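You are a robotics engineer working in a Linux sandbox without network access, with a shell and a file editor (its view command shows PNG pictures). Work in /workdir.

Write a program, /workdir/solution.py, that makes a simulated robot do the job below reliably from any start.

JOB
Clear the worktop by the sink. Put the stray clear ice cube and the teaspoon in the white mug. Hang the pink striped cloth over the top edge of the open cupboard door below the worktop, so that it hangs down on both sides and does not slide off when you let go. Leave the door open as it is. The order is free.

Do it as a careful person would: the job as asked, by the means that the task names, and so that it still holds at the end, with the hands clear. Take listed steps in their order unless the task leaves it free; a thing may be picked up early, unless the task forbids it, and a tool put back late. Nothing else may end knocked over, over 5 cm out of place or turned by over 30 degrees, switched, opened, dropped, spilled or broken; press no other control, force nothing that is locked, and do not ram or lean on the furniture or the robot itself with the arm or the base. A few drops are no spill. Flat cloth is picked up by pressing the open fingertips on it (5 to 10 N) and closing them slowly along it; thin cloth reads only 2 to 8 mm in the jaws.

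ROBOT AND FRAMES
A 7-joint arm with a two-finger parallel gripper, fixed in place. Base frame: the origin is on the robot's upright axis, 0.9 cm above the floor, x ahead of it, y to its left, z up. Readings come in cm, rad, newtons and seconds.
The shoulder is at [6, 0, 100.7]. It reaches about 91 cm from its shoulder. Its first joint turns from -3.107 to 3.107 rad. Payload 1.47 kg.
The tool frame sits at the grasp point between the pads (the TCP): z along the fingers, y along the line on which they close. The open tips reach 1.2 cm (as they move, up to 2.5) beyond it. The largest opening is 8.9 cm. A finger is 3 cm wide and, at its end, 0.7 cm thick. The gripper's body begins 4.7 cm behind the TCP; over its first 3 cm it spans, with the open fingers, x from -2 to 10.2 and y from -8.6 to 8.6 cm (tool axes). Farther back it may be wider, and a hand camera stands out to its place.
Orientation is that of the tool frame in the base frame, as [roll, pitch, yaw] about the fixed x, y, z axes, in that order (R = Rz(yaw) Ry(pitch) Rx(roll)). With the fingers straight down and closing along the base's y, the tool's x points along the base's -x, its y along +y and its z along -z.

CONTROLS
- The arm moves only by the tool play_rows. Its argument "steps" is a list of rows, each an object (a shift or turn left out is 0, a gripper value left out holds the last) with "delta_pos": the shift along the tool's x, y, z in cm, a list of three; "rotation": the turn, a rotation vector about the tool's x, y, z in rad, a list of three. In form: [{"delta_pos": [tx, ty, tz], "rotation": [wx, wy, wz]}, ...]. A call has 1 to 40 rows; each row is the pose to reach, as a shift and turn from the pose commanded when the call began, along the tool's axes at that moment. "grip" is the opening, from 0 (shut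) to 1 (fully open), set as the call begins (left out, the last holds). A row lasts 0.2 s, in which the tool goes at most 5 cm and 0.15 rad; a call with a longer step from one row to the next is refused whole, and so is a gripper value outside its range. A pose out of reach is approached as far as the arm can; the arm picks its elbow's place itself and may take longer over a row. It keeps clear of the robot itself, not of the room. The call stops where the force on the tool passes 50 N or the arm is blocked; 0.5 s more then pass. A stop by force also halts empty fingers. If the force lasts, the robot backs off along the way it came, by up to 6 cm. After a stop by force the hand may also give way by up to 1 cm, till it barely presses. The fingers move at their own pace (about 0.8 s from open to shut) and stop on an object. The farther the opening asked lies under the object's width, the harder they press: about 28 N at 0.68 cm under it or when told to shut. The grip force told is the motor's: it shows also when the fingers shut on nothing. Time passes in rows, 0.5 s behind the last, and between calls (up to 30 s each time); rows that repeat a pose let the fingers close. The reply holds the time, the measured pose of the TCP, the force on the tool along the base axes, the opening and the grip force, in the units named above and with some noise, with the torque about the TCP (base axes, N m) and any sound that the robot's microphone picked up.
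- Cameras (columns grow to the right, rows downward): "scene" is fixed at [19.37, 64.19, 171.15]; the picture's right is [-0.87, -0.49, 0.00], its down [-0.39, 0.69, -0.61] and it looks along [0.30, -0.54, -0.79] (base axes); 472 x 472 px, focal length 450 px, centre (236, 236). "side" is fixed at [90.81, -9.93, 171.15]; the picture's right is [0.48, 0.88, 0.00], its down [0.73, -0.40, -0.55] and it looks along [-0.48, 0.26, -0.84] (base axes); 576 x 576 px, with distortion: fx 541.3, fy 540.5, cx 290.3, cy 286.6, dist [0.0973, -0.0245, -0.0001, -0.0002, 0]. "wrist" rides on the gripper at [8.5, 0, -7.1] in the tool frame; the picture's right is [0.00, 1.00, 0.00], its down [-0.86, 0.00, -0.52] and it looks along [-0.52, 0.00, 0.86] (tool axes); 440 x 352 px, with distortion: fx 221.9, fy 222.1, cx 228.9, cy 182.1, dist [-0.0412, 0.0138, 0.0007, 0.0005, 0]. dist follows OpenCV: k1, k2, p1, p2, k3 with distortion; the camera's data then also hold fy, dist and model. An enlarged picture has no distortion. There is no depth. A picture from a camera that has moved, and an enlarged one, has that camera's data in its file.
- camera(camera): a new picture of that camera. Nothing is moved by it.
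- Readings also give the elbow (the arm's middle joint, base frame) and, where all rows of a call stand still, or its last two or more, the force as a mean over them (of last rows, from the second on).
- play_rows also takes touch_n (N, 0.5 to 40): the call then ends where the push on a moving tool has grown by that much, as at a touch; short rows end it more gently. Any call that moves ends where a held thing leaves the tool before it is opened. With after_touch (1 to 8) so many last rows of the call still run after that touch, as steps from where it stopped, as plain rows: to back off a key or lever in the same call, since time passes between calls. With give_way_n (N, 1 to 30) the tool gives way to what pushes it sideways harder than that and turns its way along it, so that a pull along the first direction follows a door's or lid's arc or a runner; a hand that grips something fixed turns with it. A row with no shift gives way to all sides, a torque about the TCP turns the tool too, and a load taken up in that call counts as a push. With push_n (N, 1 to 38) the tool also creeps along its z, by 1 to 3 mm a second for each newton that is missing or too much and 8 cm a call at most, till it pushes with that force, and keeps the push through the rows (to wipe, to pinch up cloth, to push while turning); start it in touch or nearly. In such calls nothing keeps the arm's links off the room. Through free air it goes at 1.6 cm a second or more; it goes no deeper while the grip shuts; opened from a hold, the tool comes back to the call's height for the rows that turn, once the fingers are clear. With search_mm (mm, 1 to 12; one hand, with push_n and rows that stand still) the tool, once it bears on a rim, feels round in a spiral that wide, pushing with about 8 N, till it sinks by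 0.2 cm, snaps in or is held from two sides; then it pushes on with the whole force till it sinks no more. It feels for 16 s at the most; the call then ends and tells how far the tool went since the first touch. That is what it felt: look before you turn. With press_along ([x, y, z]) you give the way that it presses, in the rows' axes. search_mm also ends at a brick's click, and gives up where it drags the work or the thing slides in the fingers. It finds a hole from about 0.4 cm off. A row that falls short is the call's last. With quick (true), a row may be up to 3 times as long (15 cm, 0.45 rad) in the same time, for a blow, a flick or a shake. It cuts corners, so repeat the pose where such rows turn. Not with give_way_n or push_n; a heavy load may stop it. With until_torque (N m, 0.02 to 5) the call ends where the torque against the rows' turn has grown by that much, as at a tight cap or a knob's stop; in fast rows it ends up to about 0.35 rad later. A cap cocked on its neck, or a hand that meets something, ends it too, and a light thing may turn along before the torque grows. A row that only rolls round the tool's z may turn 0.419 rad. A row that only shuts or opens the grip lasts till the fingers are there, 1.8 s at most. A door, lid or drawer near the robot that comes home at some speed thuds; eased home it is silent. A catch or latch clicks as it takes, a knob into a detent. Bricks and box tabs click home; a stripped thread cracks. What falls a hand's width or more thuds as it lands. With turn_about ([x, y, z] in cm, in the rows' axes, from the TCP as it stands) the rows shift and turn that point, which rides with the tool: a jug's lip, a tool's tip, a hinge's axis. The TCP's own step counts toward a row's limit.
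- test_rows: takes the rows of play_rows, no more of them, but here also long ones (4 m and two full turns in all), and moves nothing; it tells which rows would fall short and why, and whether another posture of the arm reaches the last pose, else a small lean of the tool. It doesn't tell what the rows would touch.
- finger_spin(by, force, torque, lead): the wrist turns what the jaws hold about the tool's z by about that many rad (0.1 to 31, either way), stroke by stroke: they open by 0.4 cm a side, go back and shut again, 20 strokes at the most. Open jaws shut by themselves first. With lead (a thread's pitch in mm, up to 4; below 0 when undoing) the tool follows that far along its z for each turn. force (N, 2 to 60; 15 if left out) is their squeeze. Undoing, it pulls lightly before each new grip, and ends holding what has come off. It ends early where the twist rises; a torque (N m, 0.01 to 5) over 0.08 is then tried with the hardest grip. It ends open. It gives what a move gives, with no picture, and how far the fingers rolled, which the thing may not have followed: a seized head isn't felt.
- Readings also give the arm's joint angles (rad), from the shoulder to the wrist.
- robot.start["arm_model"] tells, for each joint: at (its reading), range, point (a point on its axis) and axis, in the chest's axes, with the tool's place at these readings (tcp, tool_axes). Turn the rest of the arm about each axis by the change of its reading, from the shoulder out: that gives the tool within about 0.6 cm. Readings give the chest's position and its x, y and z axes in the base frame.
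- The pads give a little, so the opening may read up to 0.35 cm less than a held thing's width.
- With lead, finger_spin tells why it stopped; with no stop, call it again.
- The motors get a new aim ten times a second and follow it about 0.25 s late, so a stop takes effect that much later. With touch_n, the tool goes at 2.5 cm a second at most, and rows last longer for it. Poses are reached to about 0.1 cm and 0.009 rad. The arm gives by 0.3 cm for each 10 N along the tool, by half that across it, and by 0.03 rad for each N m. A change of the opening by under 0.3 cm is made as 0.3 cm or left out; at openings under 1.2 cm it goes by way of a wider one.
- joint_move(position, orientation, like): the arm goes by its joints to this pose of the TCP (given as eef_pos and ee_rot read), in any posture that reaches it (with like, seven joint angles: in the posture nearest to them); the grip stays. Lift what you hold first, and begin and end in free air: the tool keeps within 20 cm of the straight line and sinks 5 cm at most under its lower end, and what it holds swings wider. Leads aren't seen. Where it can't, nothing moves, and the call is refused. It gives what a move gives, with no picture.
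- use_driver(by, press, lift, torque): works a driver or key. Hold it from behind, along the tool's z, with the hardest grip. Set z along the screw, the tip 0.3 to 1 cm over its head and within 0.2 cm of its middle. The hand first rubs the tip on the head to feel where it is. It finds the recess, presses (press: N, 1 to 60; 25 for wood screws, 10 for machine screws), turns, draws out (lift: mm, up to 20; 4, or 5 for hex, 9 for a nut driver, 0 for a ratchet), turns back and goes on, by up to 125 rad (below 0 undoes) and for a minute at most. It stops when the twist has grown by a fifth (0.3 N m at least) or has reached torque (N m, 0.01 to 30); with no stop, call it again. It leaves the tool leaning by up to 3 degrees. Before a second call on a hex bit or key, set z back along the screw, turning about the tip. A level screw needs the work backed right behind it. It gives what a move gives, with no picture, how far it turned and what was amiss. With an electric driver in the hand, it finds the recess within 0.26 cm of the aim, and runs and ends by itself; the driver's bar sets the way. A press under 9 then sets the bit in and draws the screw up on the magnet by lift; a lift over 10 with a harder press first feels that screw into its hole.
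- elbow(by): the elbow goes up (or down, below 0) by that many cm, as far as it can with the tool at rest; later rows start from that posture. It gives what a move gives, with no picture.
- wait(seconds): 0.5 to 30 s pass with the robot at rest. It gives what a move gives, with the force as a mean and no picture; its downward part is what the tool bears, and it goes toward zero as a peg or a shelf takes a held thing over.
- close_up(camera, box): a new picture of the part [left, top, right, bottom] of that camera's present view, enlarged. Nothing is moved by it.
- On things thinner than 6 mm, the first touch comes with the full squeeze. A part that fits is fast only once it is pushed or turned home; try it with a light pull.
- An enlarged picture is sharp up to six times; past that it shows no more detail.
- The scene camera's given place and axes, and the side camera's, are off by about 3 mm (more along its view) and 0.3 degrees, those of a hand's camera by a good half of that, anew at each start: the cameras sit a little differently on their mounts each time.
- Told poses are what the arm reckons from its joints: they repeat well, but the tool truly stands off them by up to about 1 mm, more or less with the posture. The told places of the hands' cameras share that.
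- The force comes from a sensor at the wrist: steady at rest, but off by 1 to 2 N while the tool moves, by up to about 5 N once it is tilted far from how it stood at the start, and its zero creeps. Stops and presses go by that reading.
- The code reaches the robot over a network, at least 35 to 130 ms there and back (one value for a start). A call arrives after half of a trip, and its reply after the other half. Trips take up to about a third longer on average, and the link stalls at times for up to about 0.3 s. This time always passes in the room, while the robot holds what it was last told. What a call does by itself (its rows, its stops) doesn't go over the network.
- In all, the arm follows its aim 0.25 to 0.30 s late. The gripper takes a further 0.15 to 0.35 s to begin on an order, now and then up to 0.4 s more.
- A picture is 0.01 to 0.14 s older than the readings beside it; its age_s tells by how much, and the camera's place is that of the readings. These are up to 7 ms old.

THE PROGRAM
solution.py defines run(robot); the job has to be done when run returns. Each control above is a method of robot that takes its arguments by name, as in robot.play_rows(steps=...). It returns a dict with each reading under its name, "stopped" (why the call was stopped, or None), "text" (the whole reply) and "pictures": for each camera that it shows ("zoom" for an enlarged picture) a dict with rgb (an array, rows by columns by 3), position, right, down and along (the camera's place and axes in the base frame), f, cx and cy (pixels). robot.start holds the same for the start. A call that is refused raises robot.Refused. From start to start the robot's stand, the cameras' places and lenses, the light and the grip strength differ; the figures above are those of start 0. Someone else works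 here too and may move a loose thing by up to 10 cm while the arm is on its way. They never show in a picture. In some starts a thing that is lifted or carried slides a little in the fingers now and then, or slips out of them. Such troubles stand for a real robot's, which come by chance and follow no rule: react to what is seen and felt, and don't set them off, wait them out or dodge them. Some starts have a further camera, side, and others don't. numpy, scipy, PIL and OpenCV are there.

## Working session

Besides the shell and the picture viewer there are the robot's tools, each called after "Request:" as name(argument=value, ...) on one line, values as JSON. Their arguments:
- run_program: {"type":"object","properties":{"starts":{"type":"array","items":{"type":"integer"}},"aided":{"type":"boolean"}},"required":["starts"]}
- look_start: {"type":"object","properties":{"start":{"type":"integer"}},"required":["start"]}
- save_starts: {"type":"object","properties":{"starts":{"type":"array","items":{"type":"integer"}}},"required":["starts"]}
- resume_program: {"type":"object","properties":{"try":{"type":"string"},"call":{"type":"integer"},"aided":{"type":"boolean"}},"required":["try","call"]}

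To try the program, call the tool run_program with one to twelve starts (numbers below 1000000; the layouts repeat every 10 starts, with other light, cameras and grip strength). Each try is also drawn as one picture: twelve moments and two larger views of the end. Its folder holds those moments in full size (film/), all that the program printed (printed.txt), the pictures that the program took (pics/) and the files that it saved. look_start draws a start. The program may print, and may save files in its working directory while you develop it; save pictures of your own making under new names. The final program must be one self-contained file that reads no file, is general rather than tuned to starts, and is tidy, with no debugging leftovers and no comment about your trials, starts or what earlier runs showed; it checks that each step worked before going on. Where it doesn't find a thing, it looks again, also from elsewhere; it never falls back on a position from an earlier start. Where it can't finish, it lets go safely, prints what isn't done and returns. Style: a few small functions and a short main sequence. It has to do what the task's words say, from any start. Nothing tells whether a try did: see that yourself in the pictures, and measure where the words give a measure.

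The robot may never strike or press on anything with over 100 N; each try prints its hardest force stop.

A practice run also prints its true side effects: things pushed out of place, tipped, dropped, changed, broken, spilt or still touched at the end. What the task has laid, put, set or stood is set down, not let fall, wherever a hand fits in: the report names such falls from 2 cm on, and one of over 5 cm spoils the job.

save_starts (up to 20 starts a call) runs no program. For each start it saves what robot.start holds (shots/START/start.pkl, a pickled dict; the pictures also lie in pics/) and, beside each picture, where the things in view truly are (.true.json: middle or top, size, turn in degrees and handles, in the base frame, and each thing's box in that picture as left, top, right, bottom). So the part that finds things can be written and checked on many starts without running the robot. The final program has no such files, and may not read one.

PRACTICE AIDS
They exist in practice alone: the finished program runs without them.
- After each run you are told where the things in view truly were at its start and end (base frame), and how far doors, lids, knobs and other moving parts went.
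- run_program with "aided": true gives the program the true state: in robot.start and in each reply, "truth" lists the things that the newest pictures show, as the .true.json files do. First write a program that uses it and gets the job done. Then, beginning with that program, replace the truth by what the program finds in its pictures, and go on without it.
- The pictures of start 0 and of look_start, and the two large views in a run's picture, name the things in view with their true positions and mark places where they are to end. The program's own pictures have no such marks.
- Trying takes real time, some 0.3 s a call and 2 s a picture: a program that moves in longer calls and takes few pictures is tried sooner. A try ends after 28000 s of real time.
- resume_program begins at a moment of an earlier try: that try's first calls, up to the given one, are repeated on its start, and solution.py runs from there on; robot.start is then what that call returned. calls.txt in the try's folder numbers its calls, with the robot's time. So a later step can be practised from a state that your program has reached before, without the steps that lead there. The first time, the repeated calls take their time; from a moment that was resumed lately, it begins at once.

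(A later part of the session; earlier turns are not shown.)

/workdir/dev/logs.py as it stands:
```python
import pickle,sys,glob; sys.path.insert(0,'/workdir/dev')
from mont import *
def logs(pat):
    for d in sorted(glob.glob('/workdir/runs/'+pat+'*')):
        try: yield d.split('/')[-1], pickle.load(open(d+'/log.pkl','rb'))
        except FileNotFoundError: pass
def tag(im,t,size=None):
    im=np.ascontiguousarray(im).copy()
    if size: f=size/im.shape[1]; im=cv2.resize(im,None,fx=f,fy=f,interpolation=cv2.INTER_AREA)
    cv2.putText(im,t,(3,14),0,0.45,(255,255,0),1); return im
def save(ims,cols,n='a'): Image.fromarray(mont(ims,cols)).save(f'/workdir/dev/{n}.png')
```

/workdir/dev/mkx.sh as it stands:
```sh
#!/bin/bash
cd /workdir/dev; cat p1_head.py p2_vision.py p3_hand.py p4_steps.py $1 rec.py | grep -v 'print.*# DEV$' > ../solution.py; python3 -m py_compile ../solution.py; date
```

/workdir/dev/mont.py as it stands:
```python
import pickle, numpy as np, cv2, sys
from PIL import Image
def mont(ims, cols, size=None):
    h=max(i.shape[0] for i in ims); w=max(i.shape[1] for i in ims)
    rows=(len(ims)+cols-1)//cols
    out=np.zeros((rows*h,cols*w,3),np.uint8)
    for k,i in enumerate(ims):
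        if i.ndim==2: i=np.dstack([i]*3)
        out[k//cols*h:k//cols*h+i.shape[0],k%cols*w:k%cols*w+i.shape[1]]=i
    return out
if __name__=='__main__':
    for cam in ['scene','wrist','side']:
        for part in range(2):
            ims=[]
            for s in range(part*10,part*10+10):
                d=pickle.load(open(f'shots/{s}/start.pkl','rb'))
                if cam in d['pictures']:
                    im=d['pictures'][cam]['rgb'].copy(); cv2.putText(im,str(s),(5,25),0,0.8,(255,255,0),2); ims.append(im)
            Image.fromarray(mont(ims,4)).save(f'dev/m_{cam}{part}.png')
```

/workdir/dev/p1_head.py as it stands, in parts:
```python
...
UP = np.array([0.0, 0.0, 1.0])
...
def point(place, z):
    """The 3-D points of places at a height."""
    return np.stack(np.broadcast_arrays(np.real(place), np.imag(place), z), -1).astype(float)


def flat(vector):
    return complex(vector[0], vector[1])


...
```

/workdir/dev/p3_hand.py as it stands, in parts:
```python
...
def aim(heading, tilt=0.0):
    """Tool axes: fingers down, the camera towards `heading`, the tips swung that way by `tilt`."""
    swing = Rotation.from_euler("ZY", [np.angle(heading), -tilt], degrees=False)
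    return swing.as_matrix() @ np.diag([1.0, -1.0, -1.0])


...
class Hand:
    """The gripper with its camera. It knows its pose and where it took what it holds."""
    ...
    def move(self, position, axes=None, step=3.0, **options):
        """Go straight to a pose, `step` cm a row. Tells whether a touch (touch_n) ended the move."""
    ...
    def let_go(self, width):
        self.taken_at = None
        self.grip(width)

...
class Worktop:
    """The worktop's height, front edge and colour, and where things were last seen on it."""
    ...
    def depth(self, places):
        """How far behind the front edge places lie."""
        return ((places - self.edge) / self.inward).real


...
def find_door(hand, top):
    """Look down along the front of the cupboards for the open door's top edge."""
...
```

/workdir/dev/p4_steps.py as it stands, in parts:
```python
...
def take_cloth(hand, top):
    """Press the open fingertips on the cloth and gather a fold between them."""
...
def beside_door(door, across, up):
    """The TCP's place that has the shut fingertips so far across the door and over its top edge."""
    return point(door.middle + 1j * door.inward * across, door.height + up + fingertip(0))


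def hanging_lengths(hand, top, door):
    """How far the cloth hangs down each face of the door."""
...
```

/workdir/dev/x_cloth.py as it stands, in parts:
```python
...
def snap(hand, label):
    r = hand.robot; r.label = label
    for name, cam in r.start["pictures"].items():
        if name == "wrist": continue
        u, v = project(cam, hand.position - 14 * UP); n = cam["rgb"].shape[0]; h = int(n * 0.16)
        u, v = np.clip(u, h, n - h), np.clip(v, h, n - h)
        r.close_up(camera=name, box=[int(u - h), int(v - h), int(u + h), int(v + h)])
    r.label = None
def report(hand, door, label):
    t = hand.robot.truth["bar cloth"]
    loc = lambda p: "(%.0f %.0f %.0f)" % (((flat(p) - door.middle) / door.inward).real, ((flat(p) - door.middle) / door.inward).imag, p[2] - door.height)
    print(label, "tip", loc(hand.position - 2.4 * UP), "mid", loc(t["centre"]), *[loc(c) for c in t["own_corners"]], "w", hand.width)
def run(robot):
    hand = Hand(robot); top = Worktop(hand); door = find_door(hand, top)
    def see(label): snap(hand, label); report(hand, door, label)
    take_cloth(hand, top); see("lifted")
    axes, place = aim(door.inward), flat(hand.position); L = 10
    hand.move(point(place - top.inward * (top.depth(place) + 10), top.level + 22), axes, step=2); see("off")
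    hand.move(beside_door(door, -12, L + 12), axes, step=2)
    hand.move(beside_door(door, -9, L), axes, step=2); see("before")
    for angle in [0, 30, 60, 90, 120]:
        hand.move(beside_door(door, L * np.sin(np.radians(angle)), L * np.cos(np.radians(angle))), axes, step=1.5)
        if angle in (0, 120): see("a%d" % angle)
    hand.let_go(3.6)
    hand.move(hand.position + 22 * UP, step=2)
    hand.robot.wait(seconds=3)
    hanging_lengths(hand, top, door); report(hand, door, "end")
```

View /workdir/dev/a.png

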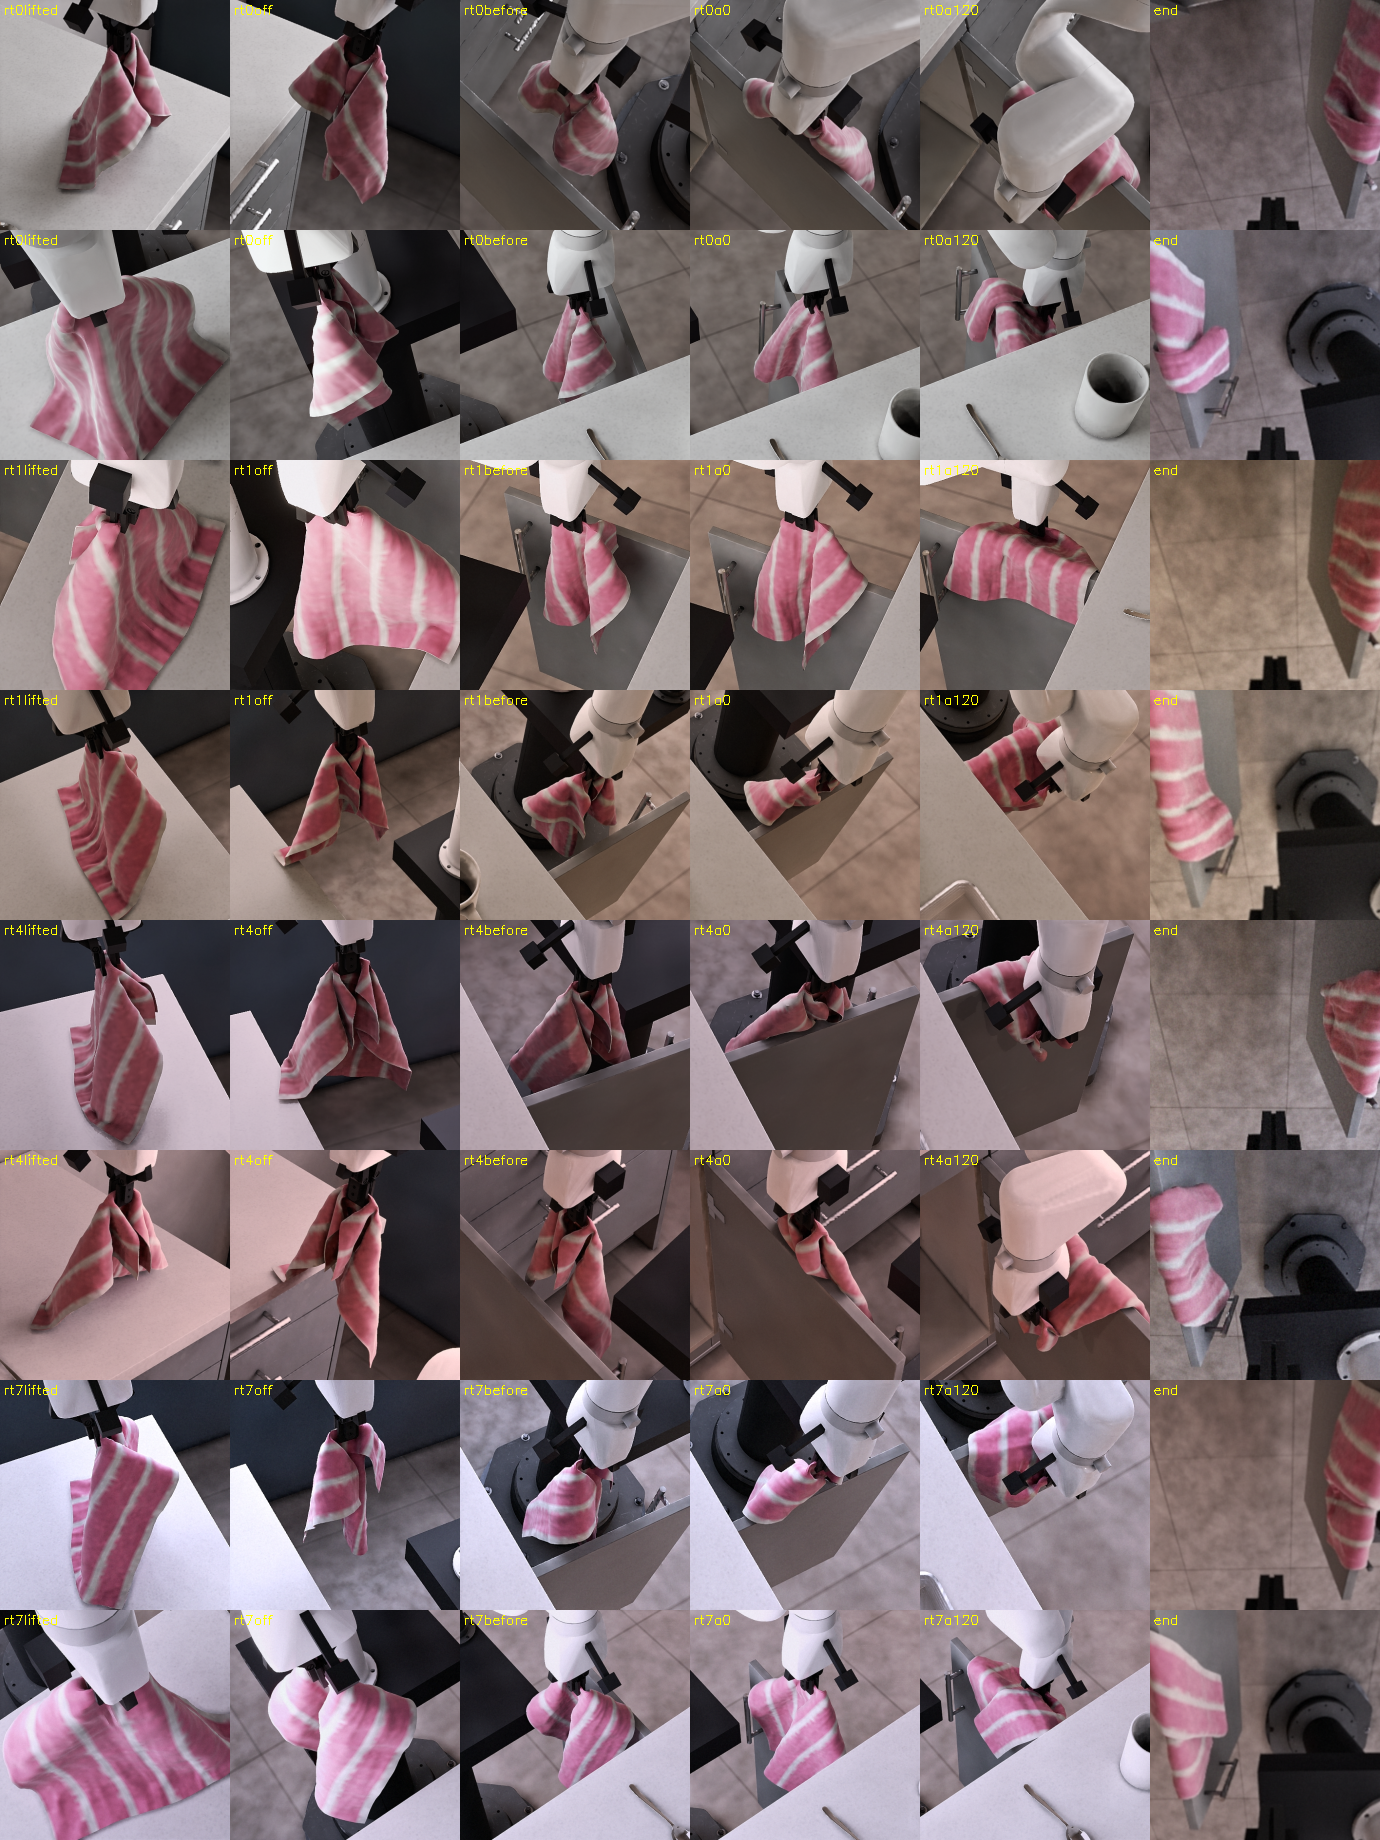

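```bash
cd /workdir; python3 - <<'EOF'
s=open('dev/x_cloth.py').read()
s=s[:s.index("def run(robot):")]+'''def run(robot):
    import os, re
    m = re.search(r"start(\\d+)", os.getcwd()); k = int(m.group(1)) if m else int(robot.start["pictures"]["scene"]["position"][0] * 100)
    L, H = [(7, 7), (9.5, 14), (7, 14), (12, 14)][k % 4]; print("variant", L, H, bool(m))
    hand = Hand(robot); top = Worktop(hand); door = find_door(hand, top)
    def see(label): snap(hand, label); report(hand, door, label)
    take_cloth(hand, top)
    axes, place = aim(door.inward), flat(hand.position)
    hand.move(point(place - top.inward * (top.depth(place) + 10), top.level + 22), axes, step=2)
    hand.move(beside_door(door, -12, 22), axes, step=2)
    hand.move(beside_door(door, -9, H), axes, step=2)
    hand.move(beside_door(door, 0 if H == L else 4, H), axes, step=1.5)
    for angle in [30, 60, 90, 120]:
        hand.move(beside_door(door, L * np.sin(np.radians(angle)), L * np.cos(np.radians(angle))), axes, step=1.5)
        if angle in (30, 120): see("a%d" % angle)
    hand.let_go(3.6)
    hand.move(hand.position + 22 * UP, step=2)
    hand.robot.wait(seconds=3)
    hanging_lengths(hand, top, door); report(hand, door, "end")
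'''
open('dev/x_cloth.py','w').write(s)
EOF
dev/mkx.sh x_cloth.py
```

```text
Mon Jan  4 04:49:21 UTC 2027
```

Request:
run_program(starts=[0,1,2,3,4,5,6,7,8,9,10,11], aided=true)

```text
start 0: the program ran to its end; ended at 81 s after 42 calls; force stops 0; side effects: none; picture: runs/009_start0/film.png
truly, at the start (base frame, cm): ice cube middle [71.4, 14.1, 91.4], turned -4.0 degrees; mug middle [62.7, 32.6, 94.9], turned 86.0 degrees; teaspoon middle [59.4, 15.0, 90.8], turned -4.0 degrees; bar cloth middle [72.5, -10.1, 90.2], its own corners [[58.2, 6.9, 90.4], [55.7, -23.3, 90.3], [85.9, -26.4, 90.3], [88.4, 3.8, 90.2]], 100% lying open
truly, at the end (base frame, cm): ice cube middle [71.4, 14.1, 91.4], turned -4.0 degrees; mug middle [62.7, 32.6, 94.9], turned 86.0 degrees; teaspoon middle [59.4, 15.0, 90.8], turned -4.0 degrees; bar cloth middle [29.4, 36.4, 66.4], its own corners [[31.2, 35.3, 68.6], [27.7, 37.0, 68.8], [28.7, 36.3, 52.8], [31.1, 31.0, 53.8]], 16% lying open
truly, parts that move: top sink unit drawer slides from 0 (shut) to 475 (open) mm: 0 at the start, 0 to 0 on the way, 0 at the end; second sink unit drawer slides from 0 (shut) to 475 (open) mm: 0 at the start, 0 to 0 on the way, 0 at the end; right sink unit sink cupboard door turns from 0 (shut) to 94 (open) degrees: 80.5 at the start, 80.5 to 80.5 on the way, 80.5 at the end
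variant 7 7 True
a30 tip (0 4 6) mid (-0 -1 -4) (2 -3 -3) (-2 -1 -3) (-2 -1 -19) (4 -8 -18) w 0.2
a120 tip (-0 6 -3) mid (-0 -0 -5) (2 -1 -2) (-2 -1 -2) (-3 -1 -17) (2 -6 -17) w 0.2
end tip (-0 -14 20) mid (-0 -1 -6) (2 -1 -4) (-2 -1 -3) (-1 -1 -19) (3 -6 -18) w 0.0

start 1: the program ran to its end; ended at 80 s after 42 calls; force stops 0; side effects: none; picture: runs/009_start1/film.png
truly, at the start (base frame, cm): ice cube middle [67.4, 17.3, 92.8], turned -1.0 degrees; mug middle [57.6, 35.2, 96.3], turned 89.0 degrees; teaspoon middle [55.4, 17.4, 92.3], turned -1.0 degrees; bar cloth middle [70.1, -6.8, 91.6], its own corners [[54.7, 9.2, 91.8], [54.2, -21.1, 91.7], [84.5, -22.2, 91.7], [85.1, 8.1, 91.6]], 100% lying open
truly, at the end (base frame, cm): ice cube middle [67.4, 17.3, 92.8], turned -1.0 degrees; mug middle [57.6, 35.2, 96.3], turned 89.0 degrees; teaspoon middle [55.4, 17.4, 92.3], turned -1.0 degrees; bar cloth middle [25.6, 35.6, 68.0], its own corners [[40.7, 35.5, 59.9], [19.9, 36.8, 63.1], [22.8, 33.3, 60.4], [34.1, 32.9, 60.1]], 15% lying open
truly, parts that move: right sink unit sink cupboard door turns from 0 (shut) to 94 (open) degrees: 86.6 at the start, 86.6 to 86.6 on the way, 86.6 at the end
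variant 9.5 14 True
a30 tip (-0 5 8) mid (1 1 -1) (1 7 -5) (-3 8 -2) (-0 -2 -15) (11 -2 -14) w 0.23
a120 tip (-0 8 -5) mid (1 2 -5) (10 4 -14) (-4 1 -11) (-1 -2 -14) (10 -1 -14) w 0.23
end tip (-0 -14 20) mid (1 1 -6) (16 2 -14) (-4 1 -11) (-1 -2 -14) (10 -2 -14) w 0.0

start 2: the program ran to its end; ended at 84 s after 42 calls; force stops 0; side effects: none; picture: runs/009_start2/film.png
truly, at the start (base frame, cm): ice cube middle [71.5, 11.3, 92.2], turned -4.0 degrees; mug middle [62.6, 29.6, 95.6], turned 86.0 degrees; teaspoon middle [59.5, 12.0, 91.6], turned -4.0 degrees; bar cloth middle [72.9, -13.0, 91.0], its own corners [[58.4, 3.8, 91.1], [56.2, -26.4, 91.0], [86.5, -29.1, 91.0], [88.6, 1.1, 91.0]], 100% lying open
truly, at the end (base frame, cm): ice cube middle [71.5, 11.3, 92.2], turned -4.0 degrees; mug middle [62.6, 29.6, 95.6], turned 86.0 degrees; teaspoon middle [59.5, 12.0, 91.6], turned -4.0 degrees; bar cloth middle [29.0, 32.2, 67.2], its own corners [[44.6, 31.6, 62.4], [15.0, 35.9, 62.5], [22.0, 32.4, 57.1], [33.5, 27.8, 58.1]], 17% lying open
truly, parts that move: top sink unit drawer slides from 0 (shut) to 475 (open) mm: 0 at the start, 0 to 0 on the way, 0 at the end; second sink unit drawer slides from 0 (shut) to 475 (open) mm: 0 at the start, 0 to 0 on the way, 0 at the end; right sink unit sink cupboard door turns from 0 (shut) to 94 (open) degrees: 85.1 at the start, 85.1 to 85.1 on the way, 85.1 at the end
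variant 7 14 True
a30 tip (0 3 6) mid (0 -0 -3) (4 1 -6) (-6 4 -5) (-5 -1 -18) (7 -4 -17) w 0.24
a120 tip (-0 6 -3) mid (-0 0 -5) (12 2 -11) (-11 2 -10) (-7 -1 -16) (4 -4 -15) w 0.24
end tip (-0 -14 20) mid (-0 -0 -6) (15 2 -11) (-15 1 -11) (-7 -1 -16) (5 -4 -15) w 0.0

start 3: the program ran to its end; ended at 81 s after 42 calls; force stops 0; side effects: none; picture: runs/009_start3/film.png
truly, at the start (base frame, cm): ice cube middle [68.5, 20.6, 92.3], turned 3.0 degrees; mug middle [57.7, 37.9, 95.7], turned 93.0 degrees; teaspoon middle [56.5, 20.0, 91.7], turned 3.0 degrees; bar cloth middle [72.5, -3.4, 91.1], its own corners [[56.2, 11.8, 91.2], [57.4, -18.5, 91.1], [87.8, -17.9, 91.2], [86.6, 12.4, 91.1]], 100% lying open
truly, at the end (base frame, cm): ice cube middle [68.5, 20.6, 92.3], turned 3.0 degrees; mug middle [57.7, 37.9, 95.7], turned 93.0 degrees; teaspoon middle [56.5, 20.0, 91.7], turned 3.0 degrees; bar cloth middle [25.6, 38.7, 66.7], its own corners [[39.6, 38.5, 56.4], [21.8, 39.9, 57.4], [20.0, 37.2, 61.4], [35.7, 35.7, 62.2]], 15% lying open
truly, parts that move: right sink unit sink cupboard door turns from 0 (shut) to 94 (open) degrees: 81.2 at the start, 81.2 to 81.2 on the way, 81.2 at the end
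variant 12 14 True
a30 tip (-0 6 10) mid (1 1 1) (-0 7 -2) (-2 4 -1) (-4 -2 -13) (11 -1 -11) w 0.23
a120 tip (0 10 -6) mid (1 2 -5) (10 6 -16) (-4 4 -15) (-4 -2 -12) (11 -2 -11) w 0.23
end tip (-0 -14 20) mid (1 0 -6) (15 2 -17) (-3 1 -16) (-4 -2 -12) (11 -2 -11) w 0.0

start 4: the program ran to its end; ended at 79 s after 42 calls; force stops 0; side effects: bar cloth on the floor; picture: runs/009_start4/film.png
truly, at the start (base frame, cm): ice cube middle [67.1, 9.7, 92.7], turned -5.0 degrees; mug middle [58.6, 28.3, 96.1], turned 85.0 degrees; teaspoon middle [55.2, 10.7, 92.1], turned -5.0 degrees; bar cloth middle [68.0, -14.6, 91.4], its own corners [[53.8, 2.5, 91.6], [51.1, -27.6, 91.5], [81.3, -30.9, 91.5], [84.0, -0.8, 91.4]], 100% lying open
truly, at the end (base frame, cm): ice cube middle [67.1, 9.7, 92.7], turned -5.0 degrees; mug middle [58.6, 28.3, 96.1], turned 85.0 degrees; teaspoon middle [55.2, 10.7, 92.1], turned -5.0 degrees; bar cloth middle [23.2, 23.1, 1.8], its own corners [[30.7, 26.7, 4.0], [20.9, 28.9, 1.9], [11.8, 28.0, 0.6], [32.6, 22.4, 1.0]], 22% lying open
truly, parts that move: top sink unit drawer slides from 0 (shut) to 475 (open) mm: 0 at the start, 0 to 0 on the way, 0 at the end; second sink unit drawer slides from 0 (shut) to 475 (open) mm: 0 at the start, 0 to 0 on the way, 0 at the end; right sink unit sink cupboard door turns from 0 (shut) to 94 (open) degrees: 90 at the start, 90 to 90 on the way, 90 at the end
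variant 7 7 True
a30 tip (0 3 6) mid (-1 -1 -3) (8 -3 -4) (-3 -1 -4) (-7 -1 -17) (-0 -4 -17) w 0.69
a120 tip (-0 6 -4) mid (-1 -0 -4) (7 -4 -3) (-3 -2 -2) (-9 -2 -15) (-2 -4 -15) w 0.69
end tip (0 -14 20) mid (-2 -6 -72) (5 -2 -70) (-5 -1 -72) (-14 -2 -73) (7 -7 -73) w 0.0

start 5: the program ran to its end; ended at 79 s after 42 calls; force stops 0; side effects: none; picture: runs/009_start5/film.png
truly, at the start (base frame, cm): ice cube middle [68.9, 18.3, 91.8], turned 5.0 degrees; mug middle [57.4, 35.1, 95.3], turned 95.0 degrees; teaspoon middle [57.0, 17.2, 91.2], turned 5.0 degrees; bar cloth middle [73.9, -5.5, 90.6], its own corners [[57.1, 8.9, 90.8], [59.5, -21.2, 90.7], [89.8, -19.4, 90.7], [87.4, 10.8, 90.6]], 100% lying open
truly, at the end (base frame, cm): ice cube middle [68.9, 18.3, 91.8], turned 5.0 degrees; mug middle [57.4, 35.1, 95.3], turned 95.0 degrees; teaspoon middle [57.0, 17.2, 91.2], turned 5.0 degrees; bar cloth middle [25.1, 31.9, 67.0], its own corners [[38.8, 33.6, 56.5], [9.6, 32.1, 63.1], [22.1, 23.1, 61.4], [37.8, 31.1, 61.2]], 20% lying open
truly, parts that move: right sink unit sink cupboard door turns from 0 (shut) to 94 (open) degrees: 87.6 at the start, 87.6 to 87.6 on the way, 87.6 at the end
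variant 9.5 14 True
a30 tip (-0 5 8) mid (1 1 -1) (2 8 -4) (-4 8 -2) (-6 -10 -13) (14 -1 -13) w 0.68
a120 tip (-0 8 -5) mid (1 2 -5) (9 6 -15) (-10 2 -10) (-3 -9 -12) (14 -1 -12) w 0.68
end tip (0 -14 20) mid (1 -0 -6) (15 1 -17) (-14 1 -10) (-2 -9 -12) (14 -2 -12) w 0.0

start 6: the program ran to its end; ended at 85 s after 42 calls; force stops 0; side effects: none; picture: runs/009_start6/film.png
truly, at the start (base frame, cm): ice cube middle [72.1, 12.0, 92.4], turned -5.0 degrees; mug middle [63.8, 30.7, 95.9], turned 85.0 degrees; teaspoon middle [60.1, 13.1, 91.9], turned -5.0 degrees; bar cloth middle [72.8, -12.2, 91.2], its own corners [[58.7, 5.0, 91.4], [55.8, -25.1, 91.3], [85.9, -28.7, 91.3], [88.9, 1.4, 91.2]], 100% lying open
truly, at the end (base frame, cm): ice cube middle [72.1, 12.0, 92.4], turned -5.0 degrees; mug middle [63.8, 30.7, 95.9], turned 85.0 degrees; teaspoon middle [60.1, 13.1, 91.9], turned -5.0 degrees; bar cloth middle [30.1, 31.3, 67.0], its own corners [[46.9, 31.9, 63.5], [20.5, 33.5, 59.3], [25.7, 30.3, 60.3], [41.0, 28.9, 55.7]], 18% lying open
truly, parts that move: top sink unit drawer slides from 0 (shut) to 475 (open) mm: 0 at the start, 0 to 0 on the way, 0 at the end; right sink unit sink cupboard door turns from 0 (shut) to 94 (open) degrees: 92.3 at the start, 92.3 to 92.3 on the way, 92.3 at the end
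variant 7 14 True
a30 tip (0 3 6) mid (-0 1 -3) (5 6 -6) (0 6 -3) (-4 -1 -13) (11 -1 -18) w 0.28
a120 tip (0 6 -3) mid (-0 1 -6) (12 3 -11) (-6 6 -13) (-4 -0 -14) (10 -2 -18) w 0.28
end tip (-0 -14 20) mid (-0 1 -7) (17 2 -10) (-10 2 -15) (-4 -1 -14) (11 -1 -18) w 0.0

start 7: the program ran to its end; ended at 79 s after 42 calls; force stops 0; side effects: none; picture: runs/009_start7/film.png
truly, at the start (base frame, cm): ice cube middle [65.9, 15.9, 91.4], turned 0.0 degrees; mug middle [55.9, 33.7, 94.9], turned 90.0 degrees; teaspoon middle [53.9, 15.9, 90.9], turned 0.0 degrees; bar cloth middle [68.9, -8.2, 90.2], its own corners [[53.3, 7.6, 90.4], [53.2, -22.6, 90.3], [83.6, -23.3, 90.3], [83.7, 6.9, 90.2]], 100% lying open
truly, at the end (base frame, cm): ice cube middle [65.9, 15.9, 91.4], turned 0.0 degrees; mug middle [55.9, 33.7, 94.9], turned 90.0 degrees; teaspoon middle [53.9, 15.9, 90.9], turned 0.0 degrees; bar cloth middle [19.9, 34.1, 65.6], its own corners [[25.5, 40.7, 56.1], [8.2, 34.8, 53.8], [10.1, 32.2, 63.3], [21.8, 25.0, 66.8]], 16% lying open
truly, parts that move: right sink unit sink cupboard door turns from 0 (shut) to 94 (open) degrees: 87.5 at the start, 87.5 to 87.5 on the way, 87.5 at the end
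variant 12 14 True
a30 tip (0 6 10) mid (-1 2 1) (6 9 -1) (0 11 1) (-12 -3 -11) (-1 -5 -11) w 0.23
a120 tip (-0 10 -6) mid (-2 3 -4) (6 1 -10) (-7 9 -15) (-12 -1 -10) (-2 -8 -8) w 0.23
end tip (-0 -14 20) mid (-3 1 -7) (3 8 -17) (-15 2 -19) (-13 -1 -9) (-1 -8 -6) w 0.0

start 8: the program ran to its end; ended at 80 s after 42 calls; force stops 0; side effects: none; picture: runs/009_start8/film.png
truly, at the start (base frame, cm): ice cube middle [65.3, 20.1, 92.3], turned 4.0 degrees; mug middle [54.1, 37.2, 95.7], turned 94.0 degrees; teaspoon middle [53.3, 19.3, 91.7], turned 4.0 degrees; bar cloth middle [69.8, -3.7, 91.0], its own corners [[53.2, 11.0, 91.2], [55.0, -19.2, 91.1], [85.4, -17.9, 91.1], [83.6, 12.3, 91.0]], 100% lying open
truly, at the end (base frame, cm): ice cube middle [65.3, 20.1, 92.3], turned 4.0 degrees; mug middle [54.1, 37.2, 95.7], turned 94.0 degrees; teaspoon middle [53.3, 19.3, 91.7], turned 4.0 degrees; bar cloth middle [20.4, 33.4, 68.3], its own corners [[27.3, 31.8, 68.8], [18.4, 33.1, 70.4], [15.4, 33.2, 55.3], [25.0, 28.7, 56.5]], 16% lying open
truly, parts that move: top sink unit drawer slides from 0 (shut) to 475 (open) mm: 0 at the start, 0 to 0 on the way, 0 at the end; second sink unit drawer slides from 0 (shut) to 475 (open) mm: 0 at the start, 0 to 0 on the way, 0 at the end; right sink unit sink cupboard door turns from 0 (shut) to 94 (open) degrees: 87.7 at the start, 87.7 to 87.7 on the way, 87.7 at the end
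variant 7 7 True
a30 tip (-0 4 6) mid (-1 -2 -4) (6 -3 -5) (-2 -1 -4) (-4 -1 -19) (3 -7 -17) w 0.2
a120 tip (-0 6 -3) mid (-1 -1 -4) (6 -4 -2) (-2 -2 -2) (-4 -1 -17) (2 -6 -15) w 0.2
end tip (-0 -14 20) mid (-0 -1 -5) (6 -3 -4) (-2 -1 -3) (-5 -1 -18) (4 -6 -16) w 0.0

start 9: the program ran to its end; ended at 82 s after 42 calls; force stops 0; side effects: none; picture: runs/009_start9/film.png
truly, at the start (base frame, cm): ice cube middle [70.0, 11.4, 91.6], turned -7.0 degrees; mug middle [62.2, 30.2, 95.1], turned 83.0 degrees; teaspoon middle [58.1, 12.8, 91.0], turned -7.0 degrees; bar cloth middle [69.9, -12.9, 90.4], its own corners [[56.4, 4.7, 90.6], [52.5, -25.3, 90.4], [82.6, -29.8, 90.5], [86.5, 0.2, 90.4]], 100% lying open
truly, at the end (base frame, cm): ice cube middle [70.0, 11.4, 91.6], turned -7.0 degrees; mug middle [62.2, 30.2, 95.1], turned 83.0 degrees; teaspoon middle [58.1, 12.8, 91.0], turned -7.0 degrees; bar cloth middle [30.1, 37.1, 66.1], its own corners [[38.9, 35.2, 55.7], [17.2, 41.8, 56.1], [15.8, 38.7, 61.3], [41.3, 31.9, 61.6]], 25% lying open
truly, parts that move: right sink unit sink cupboard door turns from 0 (shut) to 94 (open) degrees: 79.9 at the start, 79.9 to 79.9 on the way, 79.9 at the end
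variant 9.5 14 True
a30 tip (0 5 8) mid (0 1 -1) (-1 9 -3) (-3 9 -2) (-13 -1 -14) (11 -1 -12) w 0.2
a120 tip (-0 8 -5) mid (-0 2 -5) (5 7 -15) (-8 7 -14) (-14 -1 -11) (12 -2 -11) w 0.2
end tip (0 -14 20) mid (0 1 -7) (9 1 -17) (-14 1 -17) (-14 -2 -11) (12 -1 -11) w 0.0

start 10: the program ran to its end; ended at 82 s after 42 calls; force stops 0; side effects: none; picture: runs/009_start10/film.png
truly, at the start (base frame, cm): ice cube middle [71.4, 14.1, 91.4], turned -4.0 degrees; mug middle [62.7, 32.6, 94.9], turned 86.0 degrees; teaspoon middle [59.4, 15.0, 90.8], turned -4.0 degrees; bar cloth middle [72.5, -10.1, 90.2], its own corners [[58.2, 6.9, 90.4], [55.7, -23.3, 90.3], [85.9, -26.4, 90.3], [88.4, 3.8, 90.2]], 100% lying open
truly, at the end (base frame, cm): ice cube middle [71.4, 14.1, 91.4], turned -4.0 degrees; mug middle [62.7, 32.6, 94.9], turned 86.0 degrees; teaspoon middle [59.4, 15.0, 90.8], turned -4.0 degrees; bar cloth middle [29.1, 37.4, 66.1], its own corners [[45.6, 34.8, 62.5], [16.9, 42.8, 59.5], [17.1, 39.5, 57.4], [36.0, 32.6, 55.7]], 18% lying open
truly, parts that move: right sink unit sink cupboard door turns from 0 (shut) to 94 (open) degrees: 80.5 at the start, 80.5 to 80.5 on the way, 80.5 at the end
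variant 7 14 True
a30 tip (-0 4 6) mid (-1 0 -3) (4 6 -6) (-3 6 -4) (-13 -1 -15) (7 -4 -17) w 0.23
a120 tip (0 6 -3) mid (-1 1 -5) (12 3 -11) (-9 5 -12) (-12 -1 -15) (5 -3 -17) w 0.23
end tip (0 -14 20) mid (-1 -0 -7) (16 1 -10) (-14 2 -13) (-13 -1 -15) (7 -3 -17) w 0.0

start 11: the program ran to its end; ended at 82 s after 42 calls; force stops 0; side effects: none; picture: runs/009_start11/film.png
truly, at the start (base frame, cm): ice cube middle [67.4, 17.3, 92.8], turned -1.0 degrees; mug middle [57.6, 35.2, 96.3], turned 89.0 degrees; teaspoon middle [55.4, 17.4, 92.3], turned -1.0 degrees; bar cloth middle [70.1, -6.8, 91.6], its own corners [[54.7, 9.2, 91.8], [54.2, -21.1, 91.7], [84.5, -22.2, 91.7], [85.1, 8.1, 91.6]], 100% lying open
truly, at the end (base frame, cm): ice cube middle [67.4, 17.3, 92.8], turned -1.0 degrees; mug middle [57.6, 35.2, 96.3], turned 89.0 degrees; teaspoon middle [55.4, 17.4, 92.3], turned -1.0 degrees; bar cloth middle [25.5, 35.9, 67.5], its own corners [[40.6, 35.6, 57.2], [13.6, 37.2, 60.0], [22.5, 33.0, 62.9], [34.1, 33.0, 62.9]], 15% lying open
truly, parts that move: right sink unit sink cupboard door turns from 0 (shut) to 94 (open) degrees: 86.6 at the start, 86.6 to 86.6 on the way, 86.6 at the end
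variant 12 14 True
a30 tip (0 6 10) mid (0 2 1) (-1 7 -2) (-2 9 -0) (-2 -3 -13) (11 -2 -12) w 0.23
a120 tip (-0 10 -6) mid (1 3 -5) (9 6 -16) (-5 4 -14) (-2 -3 -11) (10 -2 -11) w 0.23
end tip (0 -14 20) mid (1 0 -7) (16 1 -17) (-11 1 -14) (-2 -3 -11) (10 -2 -11) w 0.0
```

```bash
cd /workdir; for s in 20 21 27; do echo == $s; sed -n '22,52p' runs/007_start$s/trace.txt | sed -e 's/j=\[[^]]*\]//' -e 's/<achieve[^ ]*//' -e "s/, ('bar[^)]*)//; s/the force on the tool.*//; s/<spoon_into_mug//; s/<cube_into_mug//" | grep -v "withdraw\|look_closely {" | cut -c1-230; done | head -75; cat > dev/t.py <<'EOF'
import sys,time; sys.path.insert(0,'dev')
from logs import *
ims=[]
for n,L in logs('007'):
    ims+=[tag(e['pic']['rgb'],n[-2:]+' '+e['who'].split('<')[-2][:12],300) for e in L[10:18]][1:7]
save(ims,6)
EOF
python3 dev/t.py
```

```text
== 20
36.7 move<take_cube {} p=[71.1, 14.03, 106.21] r=[3.14, -0.209, -0.068] w=2.6 F=[-0.7, 0.4, -0.6]   []
39.9 move<hover_over_mug {} p=[61.5, 30.12, 106.2] r=[3.14, -0.213, 0.491] w=2.6 F=[-0.4, 0.2, -0.4]   []
pic 11 enlarged<close_up<hover_over_mug [('ice', [61.8, 30.3, 103.7], 28.0, 0), ('mug', [62.7, 32.6, 94.9], 86.0, 0), ('tea', [59.4, 15.0, 90.8], -4.0, 0)]
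44.5 move {'touch_n': 3} p=[62.88, 30.64, 99.03] r=[3.141, -0.211, 0.497] w=2.6 F=[-0.6, 0.5, 0.0]   []
47.2 move {'touch_n': 2} p=[63.09, 30.86, 97.7] r=[3.141, -0.211, 0.497] w=2.6 F=[-0.5, 0.4, 0.0]  stopped in row 11: 
48.1 move {} p=[63.01, 30.72, 98.11] r=[-3.14, -0.206, 0.496] w=2.6 F=[-0.2, 0.1, 0.6]   []
49.3 grip<let_go {'grip': 0.3595505617977528} p=[63.01, 30.83, 98.09] r=[-3.14, -0.204, 0.496] w=3.2 F=[-0.1, 1.0, 0.4]   []
50.5 move {} p=[61.56, 29.97, 106.11] r=[-3.141, -0.209, 0.496] w=3.2 F=[-0.6, 0.4, 0.2]   []
56.4 move<look_closely<find<look_into_mug<cube_is_in {'grip': 1} p=[59.67, 28.86, 109.77] r=[3.138, -0.541, 0.498] w=8.84 F=[-0.2, 0.3, -0.2]   []
pic 12 enlarged<close_up<look_closely<find<look_into_mug [('ice', [63.0, 29.9, 92.1], 30.0, 0), ('mug', [62.7, 32.5, 94.9], 86.0, 0), ('tea', [59.4, 15.0, 90.8], -4.0, 0)]
57.5 move<look_closely<find<look_into_mug {'grip': 1} p=[59.63, 29.0, 109.78] r=[3.138, -0.541, 0.498] w=8.84 F=[0.0, 0.2, -0.2]   []
pic 13 enlarged<close_up<look_closely<find<look_into_mug [('ice', [63.0, 29.9, 92.1], 30.0, 0), ('mug', [62.7, 32.5, 94.9], 86.0, 0), ('tea', [59.4, 15.0, 90.8], -4.0, 0)]
60.4 move<look_closely<find<take_spoon {'grip': 1} p=[56.45, 13.96, 109.63] r=[-3.136, -0.547, 0.265] w=8.84 F=[-0.3, 0.4, -0.2]   []
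pic 14 enlarged<close_up<look_closely<find<take_spoon [('ice', [63.0, 29.9, 92.1], 30.0, 0), ('mug', [62.7, 32.5, 94.9], 86.0, 0), ('tea', [59.4, 15.0, 90.8], -4.0, 0)]
63.9 move<touch_down<take_spoon {'grip': 0.29213483146067415} p=[56.91, 15.08, 108.95] r=[3.14, -0.833, -0.066] w=2.6 F=[-0.6, 0.5, -0.6]   []
70.4 move<touch_down<take_spoon {'touch_n': 4} p=[57.02, 15.12, 94.49] r=[-3.14, -0.841, -0.07] w=2.6 F=[-0.2, 0.3, -0.1]   []
73.7 move<touch_down<take_spoon {'touch_n': 3} p=[56.95, 15.06, 92.94] r=[-3.141, -0.839, -0.078] w=2.6 F=[-0.7, 0.3, -0.1]  stopped in row 14: 
75.5 grip<hold<take_spoon {'grip': 0.0} p=[56.95, 15.06, 92.94] r=[-3.141, -0.841, -0.078] w=0.72 F=[-0.3, 0.3, -0.5]   []
77.9 move<take_spoon {} p=[56.98, 15.04, 105.29] r=[-3.14, -0.84, -0.079] w=0.72 F=[-0.4, 0.2, -0.7]   []
82.8 move {} p=[61.99, 14.94, 111.65] r=[-3.14, 0.538, -2.269] w=0.72 F=[-0.8, 0.3, -0.3]   []
85.7 move<hover_over_mug {} p=[62.84, 30.95, 111.5] r=[3.14, 0.539, -2.038] w=0.72 F=[-0.6, -0.1, -0.2]   []
pic 15 enlarged<close_up<hover_over_mug [('ice', [63.0, 29.9, 92.1], 30.0, 0), ('mug', [62.7, 32.5, 94.9], 86.0, 0), ('tea', [63.5, 32.4, 108.7], -115.0, 79)]
89.0 move {'touch_n': 3} p=[61.35, 30.0, 105.43] r=[3.14, 0.539, -2.04] w=0.72 F=[-0.8, -0.2, -0.4]   []
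93.3 move {'touch_n': 2} p=[61.38, 30.12, 103.1] r=[3.14, 0.539, -2.04] w=0.72 F=[-0.8, 0.2, 0.7]  stopped in row 18: 
pic 16 picture [('ice', [63.0, 29.9, 92.1], 30.0, 0), ('mug', [62.7, 32.5, 94.9], 86.0, 0), ('tea', [62.1, 31.5, 100.3], -116.0, 79)]
94.8 grip<let_go {'grip': 0.29213483146067415} p=[61.39, 30.12, 103.1] r=[3.14, 0.539, -2.04] w=2.6 F=[-0.8, 0.3, 0.1]   []
95.9 move {} p=[60.41, 28.26, 106.53] r=[3.14, 0.539, -2.04] w=2.6 F=[-0.4, 0.4, -0.4]   []
== 21
36.1 move<take_cube {} p=[66.84, 17.35, 107.56] r=[-3.141, -0.211, -0.002] w=2.59 F=[-0.1, -0.2, -0.7]   []
39.4 move<hover_over_mug {} p=[56.33, 32.39, 107.43] r=[3.136, -0.208, 0.571] w=2.59 F=[-0.1, 0.2, -0.4]   []
pic 11 enlarged<close_up<hover_over_mug [('ice', [56.8, 32.7, 105.1], 33.0, 0), ('mug', [57.6, 35.2, 96.3], 89.0, 0), ('tea', [55.4, 17.4, 92.3], -1.0, 0)]
44.0 move {'touch_n': 3} p=[57.6, 33.19, 100.38] r=[-3.14, -0.211, 0.576] w=2.59 F=[-0.1, -0.1, -0.2]   []
47.0 move {'touch_n': 2} p=[57.81, 33.41, 98.89] r=[-3.14, -0.211, 0.576] w=2.59 F=[-0.2, 0.6, 0.4]  stopped in row 12: 
47.8 move {} p=[57.83, 33.28, 99.37] r=[-3.14, -0.211, 0.567] w=2.59 F=[0.0, 0.1, -0.5]   []
48.9 grip<let_go {'grip': 0.35842696629213483} p=[57.78, 33.31, 99.35] r=[-3.14, -0.211, 0.567] w=3.14 F=[0.2, 0.6, 0.0]   []
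50.1 move {} p=[56.31, 32.36, 107.43] r=[-3.14, -0.209, 0.576] w=3.2 F=[0.0, 0.0, -0.1]   []
55.3 move<look_closely<find<look_into_mug<cube_is_in {'grip': 1} p=[54.45, 31.34, 111.03] r=[-3.136, -0.544, 0.569] w=8.9 F=[-0.1, -0.2, -0.1]   []
pic 12 enlarged<close_up<look_closely<find<look_into_mug [('ice', [57.9, 33.3, 93.5], 26.0, 0), ('mug', [57.5, 35.0, 96.3], 90.0, 0), ('tea', [55.4, 17.4, 92.3], -1.0, 0)]
56.4 move<look_closely<find<look_into_mug {'grip': 1} p=[54.43, 31.06, 111.05] r=[-3.138, -0.541, 0.569] w=8.9 F=[-0.3, 0.1, 0.0]   []
pic 13 enlarged<close_up<look_closely<find<look_into_mug [('ice', [57.9, 33.3, 93.5], 26.0, 0), ('mug', [57.5, 35.0, 96.3], 90.0, 0), ('tea', [55.4, 17.4, 92.3], -1.0, 0)]
58.5 move<look_closely<find<take_spoon {'grip': 1} p=[51.71, 16.32, 111.12] r=[3.137, -0.54, 0.349] w=8.9 F=[-0.5, 0.8, -0.1]   []
pic 14 enlarged<close_up<look_closely<find<take_spoon [('ice', [57.9, 33.3, 93.5], 26.0, 0), ('mug', [57.5, 35.0, 96.3], 90.0, 0), ('tea', [55.4, 17.4, 92.3], -1.0, 0)]
62.0 move<touch_down<take_spoon {'grip': 0.29213483146067415} p=[52.57, 17.28, 110.34] r=[-3.14, -0.839, -0.009] w=2.56 F=[-0.4, 0.0, 0.2]   []
68.6 move<touch_down<take_spoon {'touch_n': 4} p=[52.47, 17.27, 95.74] r=[-3.141, -0.839, 0.0] w=2.56 F=[-0.3, 0.1, 0.3]   []
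71.7 move<touch_down<take_spoon {'touch_n': 3} p=[52.49, 17.26, 94.28] r=[-3.141, -0.84, 0.0] w=2.56 F=[-0.2, -0.1, 0.8]  stopped in row 12: 
72.9 grip<hold<take_spoon {'grip': 0.0} p=[52.49, 17.26, 94.27] r=[-3.141, -0.84, 0.0] w=0.7 F=[-0.2, 0.0, 0.2]   []
75.3 move<take_spoon {} p=[52.48, 17.27, 106.67] r=[-3.14, -0.838, 0.0] w=0.7 F=[-0.1, -0.1, -0.4]   []
80.1 move {} p=[57.55, 17.43, 112.96] r=[3.14, 0.534, -2.203] w=0.7 F=[-0.4, 0.2, -0.5]   []
82.9 move<hover_over_mug {} p=[57.57, 33.44, 112.87] r=[-3.138, 0.545, -1.962] w=0.7 F=[-0.3, -0.2, -0.3]   []
pic 15 enlarged<close_up<hover_over_mug [('ice', [57.9, 33.3, 93.5], 26.0, 0), ('mug', [57.5, 35.0, 96.3], 90.0, 0), ('tea', [58.3, 35.2, 110.3], -111.0, 84)]
86.4 move {'touch_n': 3} p=[56.68, 31.31, 106.72] r=[-3.138, 0.545, -1.962] w=0.7 F=[-0.3, -0.1, -0.5]   []
90.8 move {'touch_n': 2} p=[56.73, 31.41, 104.34] r=[-3.138, 0.545, -1.962] w=0.7 F=[-0.3, 0.2, 0.6]  stopped in row 19: 
pic 16 picture [('ice', [57.9, 33.3, 93.5], 26.0, 0), ('mug', [57.5, 35.0, 96.3], 90.0, 0), ('tea', [57.4, 33.1, 101.8], -112.0, 84)]
92.4 grip<let_go {'grip': 0.29213483146067415} p=[56.73, 31.41, 104.34] r=[-3.14, 0.545, -1.962] w=2.59 F=[-0.2, 0.1, 0.1]   []
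93.6 move {} p=[55.86, 29.45, 107.78] r=[-3.14, 0.545, -1.964] w=2.59 F=[-0.4, 0.3, -0.2]   []
== 27
37.4 move<take_cube {} p=[65.26, 15.93, 106.28] r=[3.134, -0.211, 0.019] w=2.6 F=[0.1, 0.1, -0.2]   []
40.6 move<hover_over_mug {} p=[54.63, 31.04, 106.24] r=[-3.14, -0.213, 0.565] w=2.6 F=[0.1, -0.1, 0.0]   []
pic 11 enlarged<close_up<hover_over_mug [('ice', [55.2, 31.4, 103.8], 33.0, 1), ('mug', [55.9, 33.7, 94.9], 90.0, 0), ('tea', [53.9, 15.9, 90.9], 0.0, 0)]
45.4 move {'touch_n': 3} p=[55.97, 31.9, 99.02] r=[-3.14, -0.213, 0.573] w=2.6 F=[0.1, 0.0, -0.1]   []
48.6 move {'touch_n': 2} p=[56.18, 32.07, 97.56] r=[-3.14, -0.213, 0.573] w=2.6 F=[0.2, 0.4, 0.4]  stopped in row 13: 
49.5 move {} p=[56.06, 32.02, 97.96] r=[-3.138, -0.213, 0.573] w=2.6 F=[-0.2, -0.1, -0.5]   []
50.7 grip<let_go {'grip': 0.3595505617977528} p=[56.07, 32.04, 97.97] r=[-3.14, -0.204, 0.572] w=3.19 F=[0.0, 0.1, -0.2]   []
52.0 move {} p=[54.67, 31.03, 106.06] r=[-3.138, -0.213, 0.564] w=3.19 F=[-0.1, 0.0, -0.1]   []
58.7 move<look_closely<find<look_into_mug<cube_is_in {'grip': 1} p=[52.7, 29.89, 109.92] r=[-3.138, -0.541, 0.569] w=8.87 F=[0.1, -0.2, -0.2]   []
pic 12 enlarged<close_up<look_closely<find<look_into_mug [('ice', [56.5, 32.5, 92.1], 35.0, 0), ('mug', [55.8, 33.6, 94.9], 91.0, 0), ('tea', [53.9, 15.9, 90.9], 0.0, 0)]
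59.9 move<look_closely<find<look_into_mug {'grip': 1} p=[52.79, 29.8, 109.85] r=[-3.14, -0.541, 0.56] w=8.87 F=[0.0, -0.1, 0.2]   []
pic 13 enlarged<close_up<look_closely<find<look_into_mug [('ice', [56.5, 32.5, 92.1], 35.0, 0), ('mug', [55.8, 33.6, 94.9], 91.0, 0), ('tea', [53.9, 15.9, 90.9], 0.0, 0)]
62.9 move<look_closely<find<take_spoon {'grip': 1} p=[50.76, 14.89, 109.66] r=[-3.138, -0.546, 0.326] w=8.87 F=[0.1, 0.1, 0.1]   []
pic 14 enlarged<close_up<look_closely<find<take_spoon [('ice', [56.5, 32.5, 92.1], 35.0, 0), ('mug', [55.8, 33.6, 94.9], 91.0, 0), ('tea', [53.9, 15.9, 90.9], 0.0, 0)]
66.5 move<touch_down<take_spoon {'grip': 0.29213483146067415} p=[51.12, 15.77, 108.98] r=[3.14, -0.84, 0.016] w=2.57 F=[0.2, 0.0, -0.1]   []
73.1 move<touch_down<take_spoon {'touch_n': 4} p=[51.02, 15.82, 94.4] r=[3.14, -0.84, 0.016] w=2.57 F=[0.1, 0.2, -0.1]   []
76.3 move<touch_down<take_spoon {'touch_n': 3} p=[51.09, 15.81, 92.92] r=[3.14, -0.84, 0.016] w=2.57 F=[-0.3, -0.2, 0.7]  stopped in row 13: 
77.8 grip<hold<take_spoon {'grip': 0.0} p=[51.09, 15.81, 92.92] r=[3.14, -0.84, 0.016] w=0.71 F=[0.1, 0.0, 0.0]   []
```

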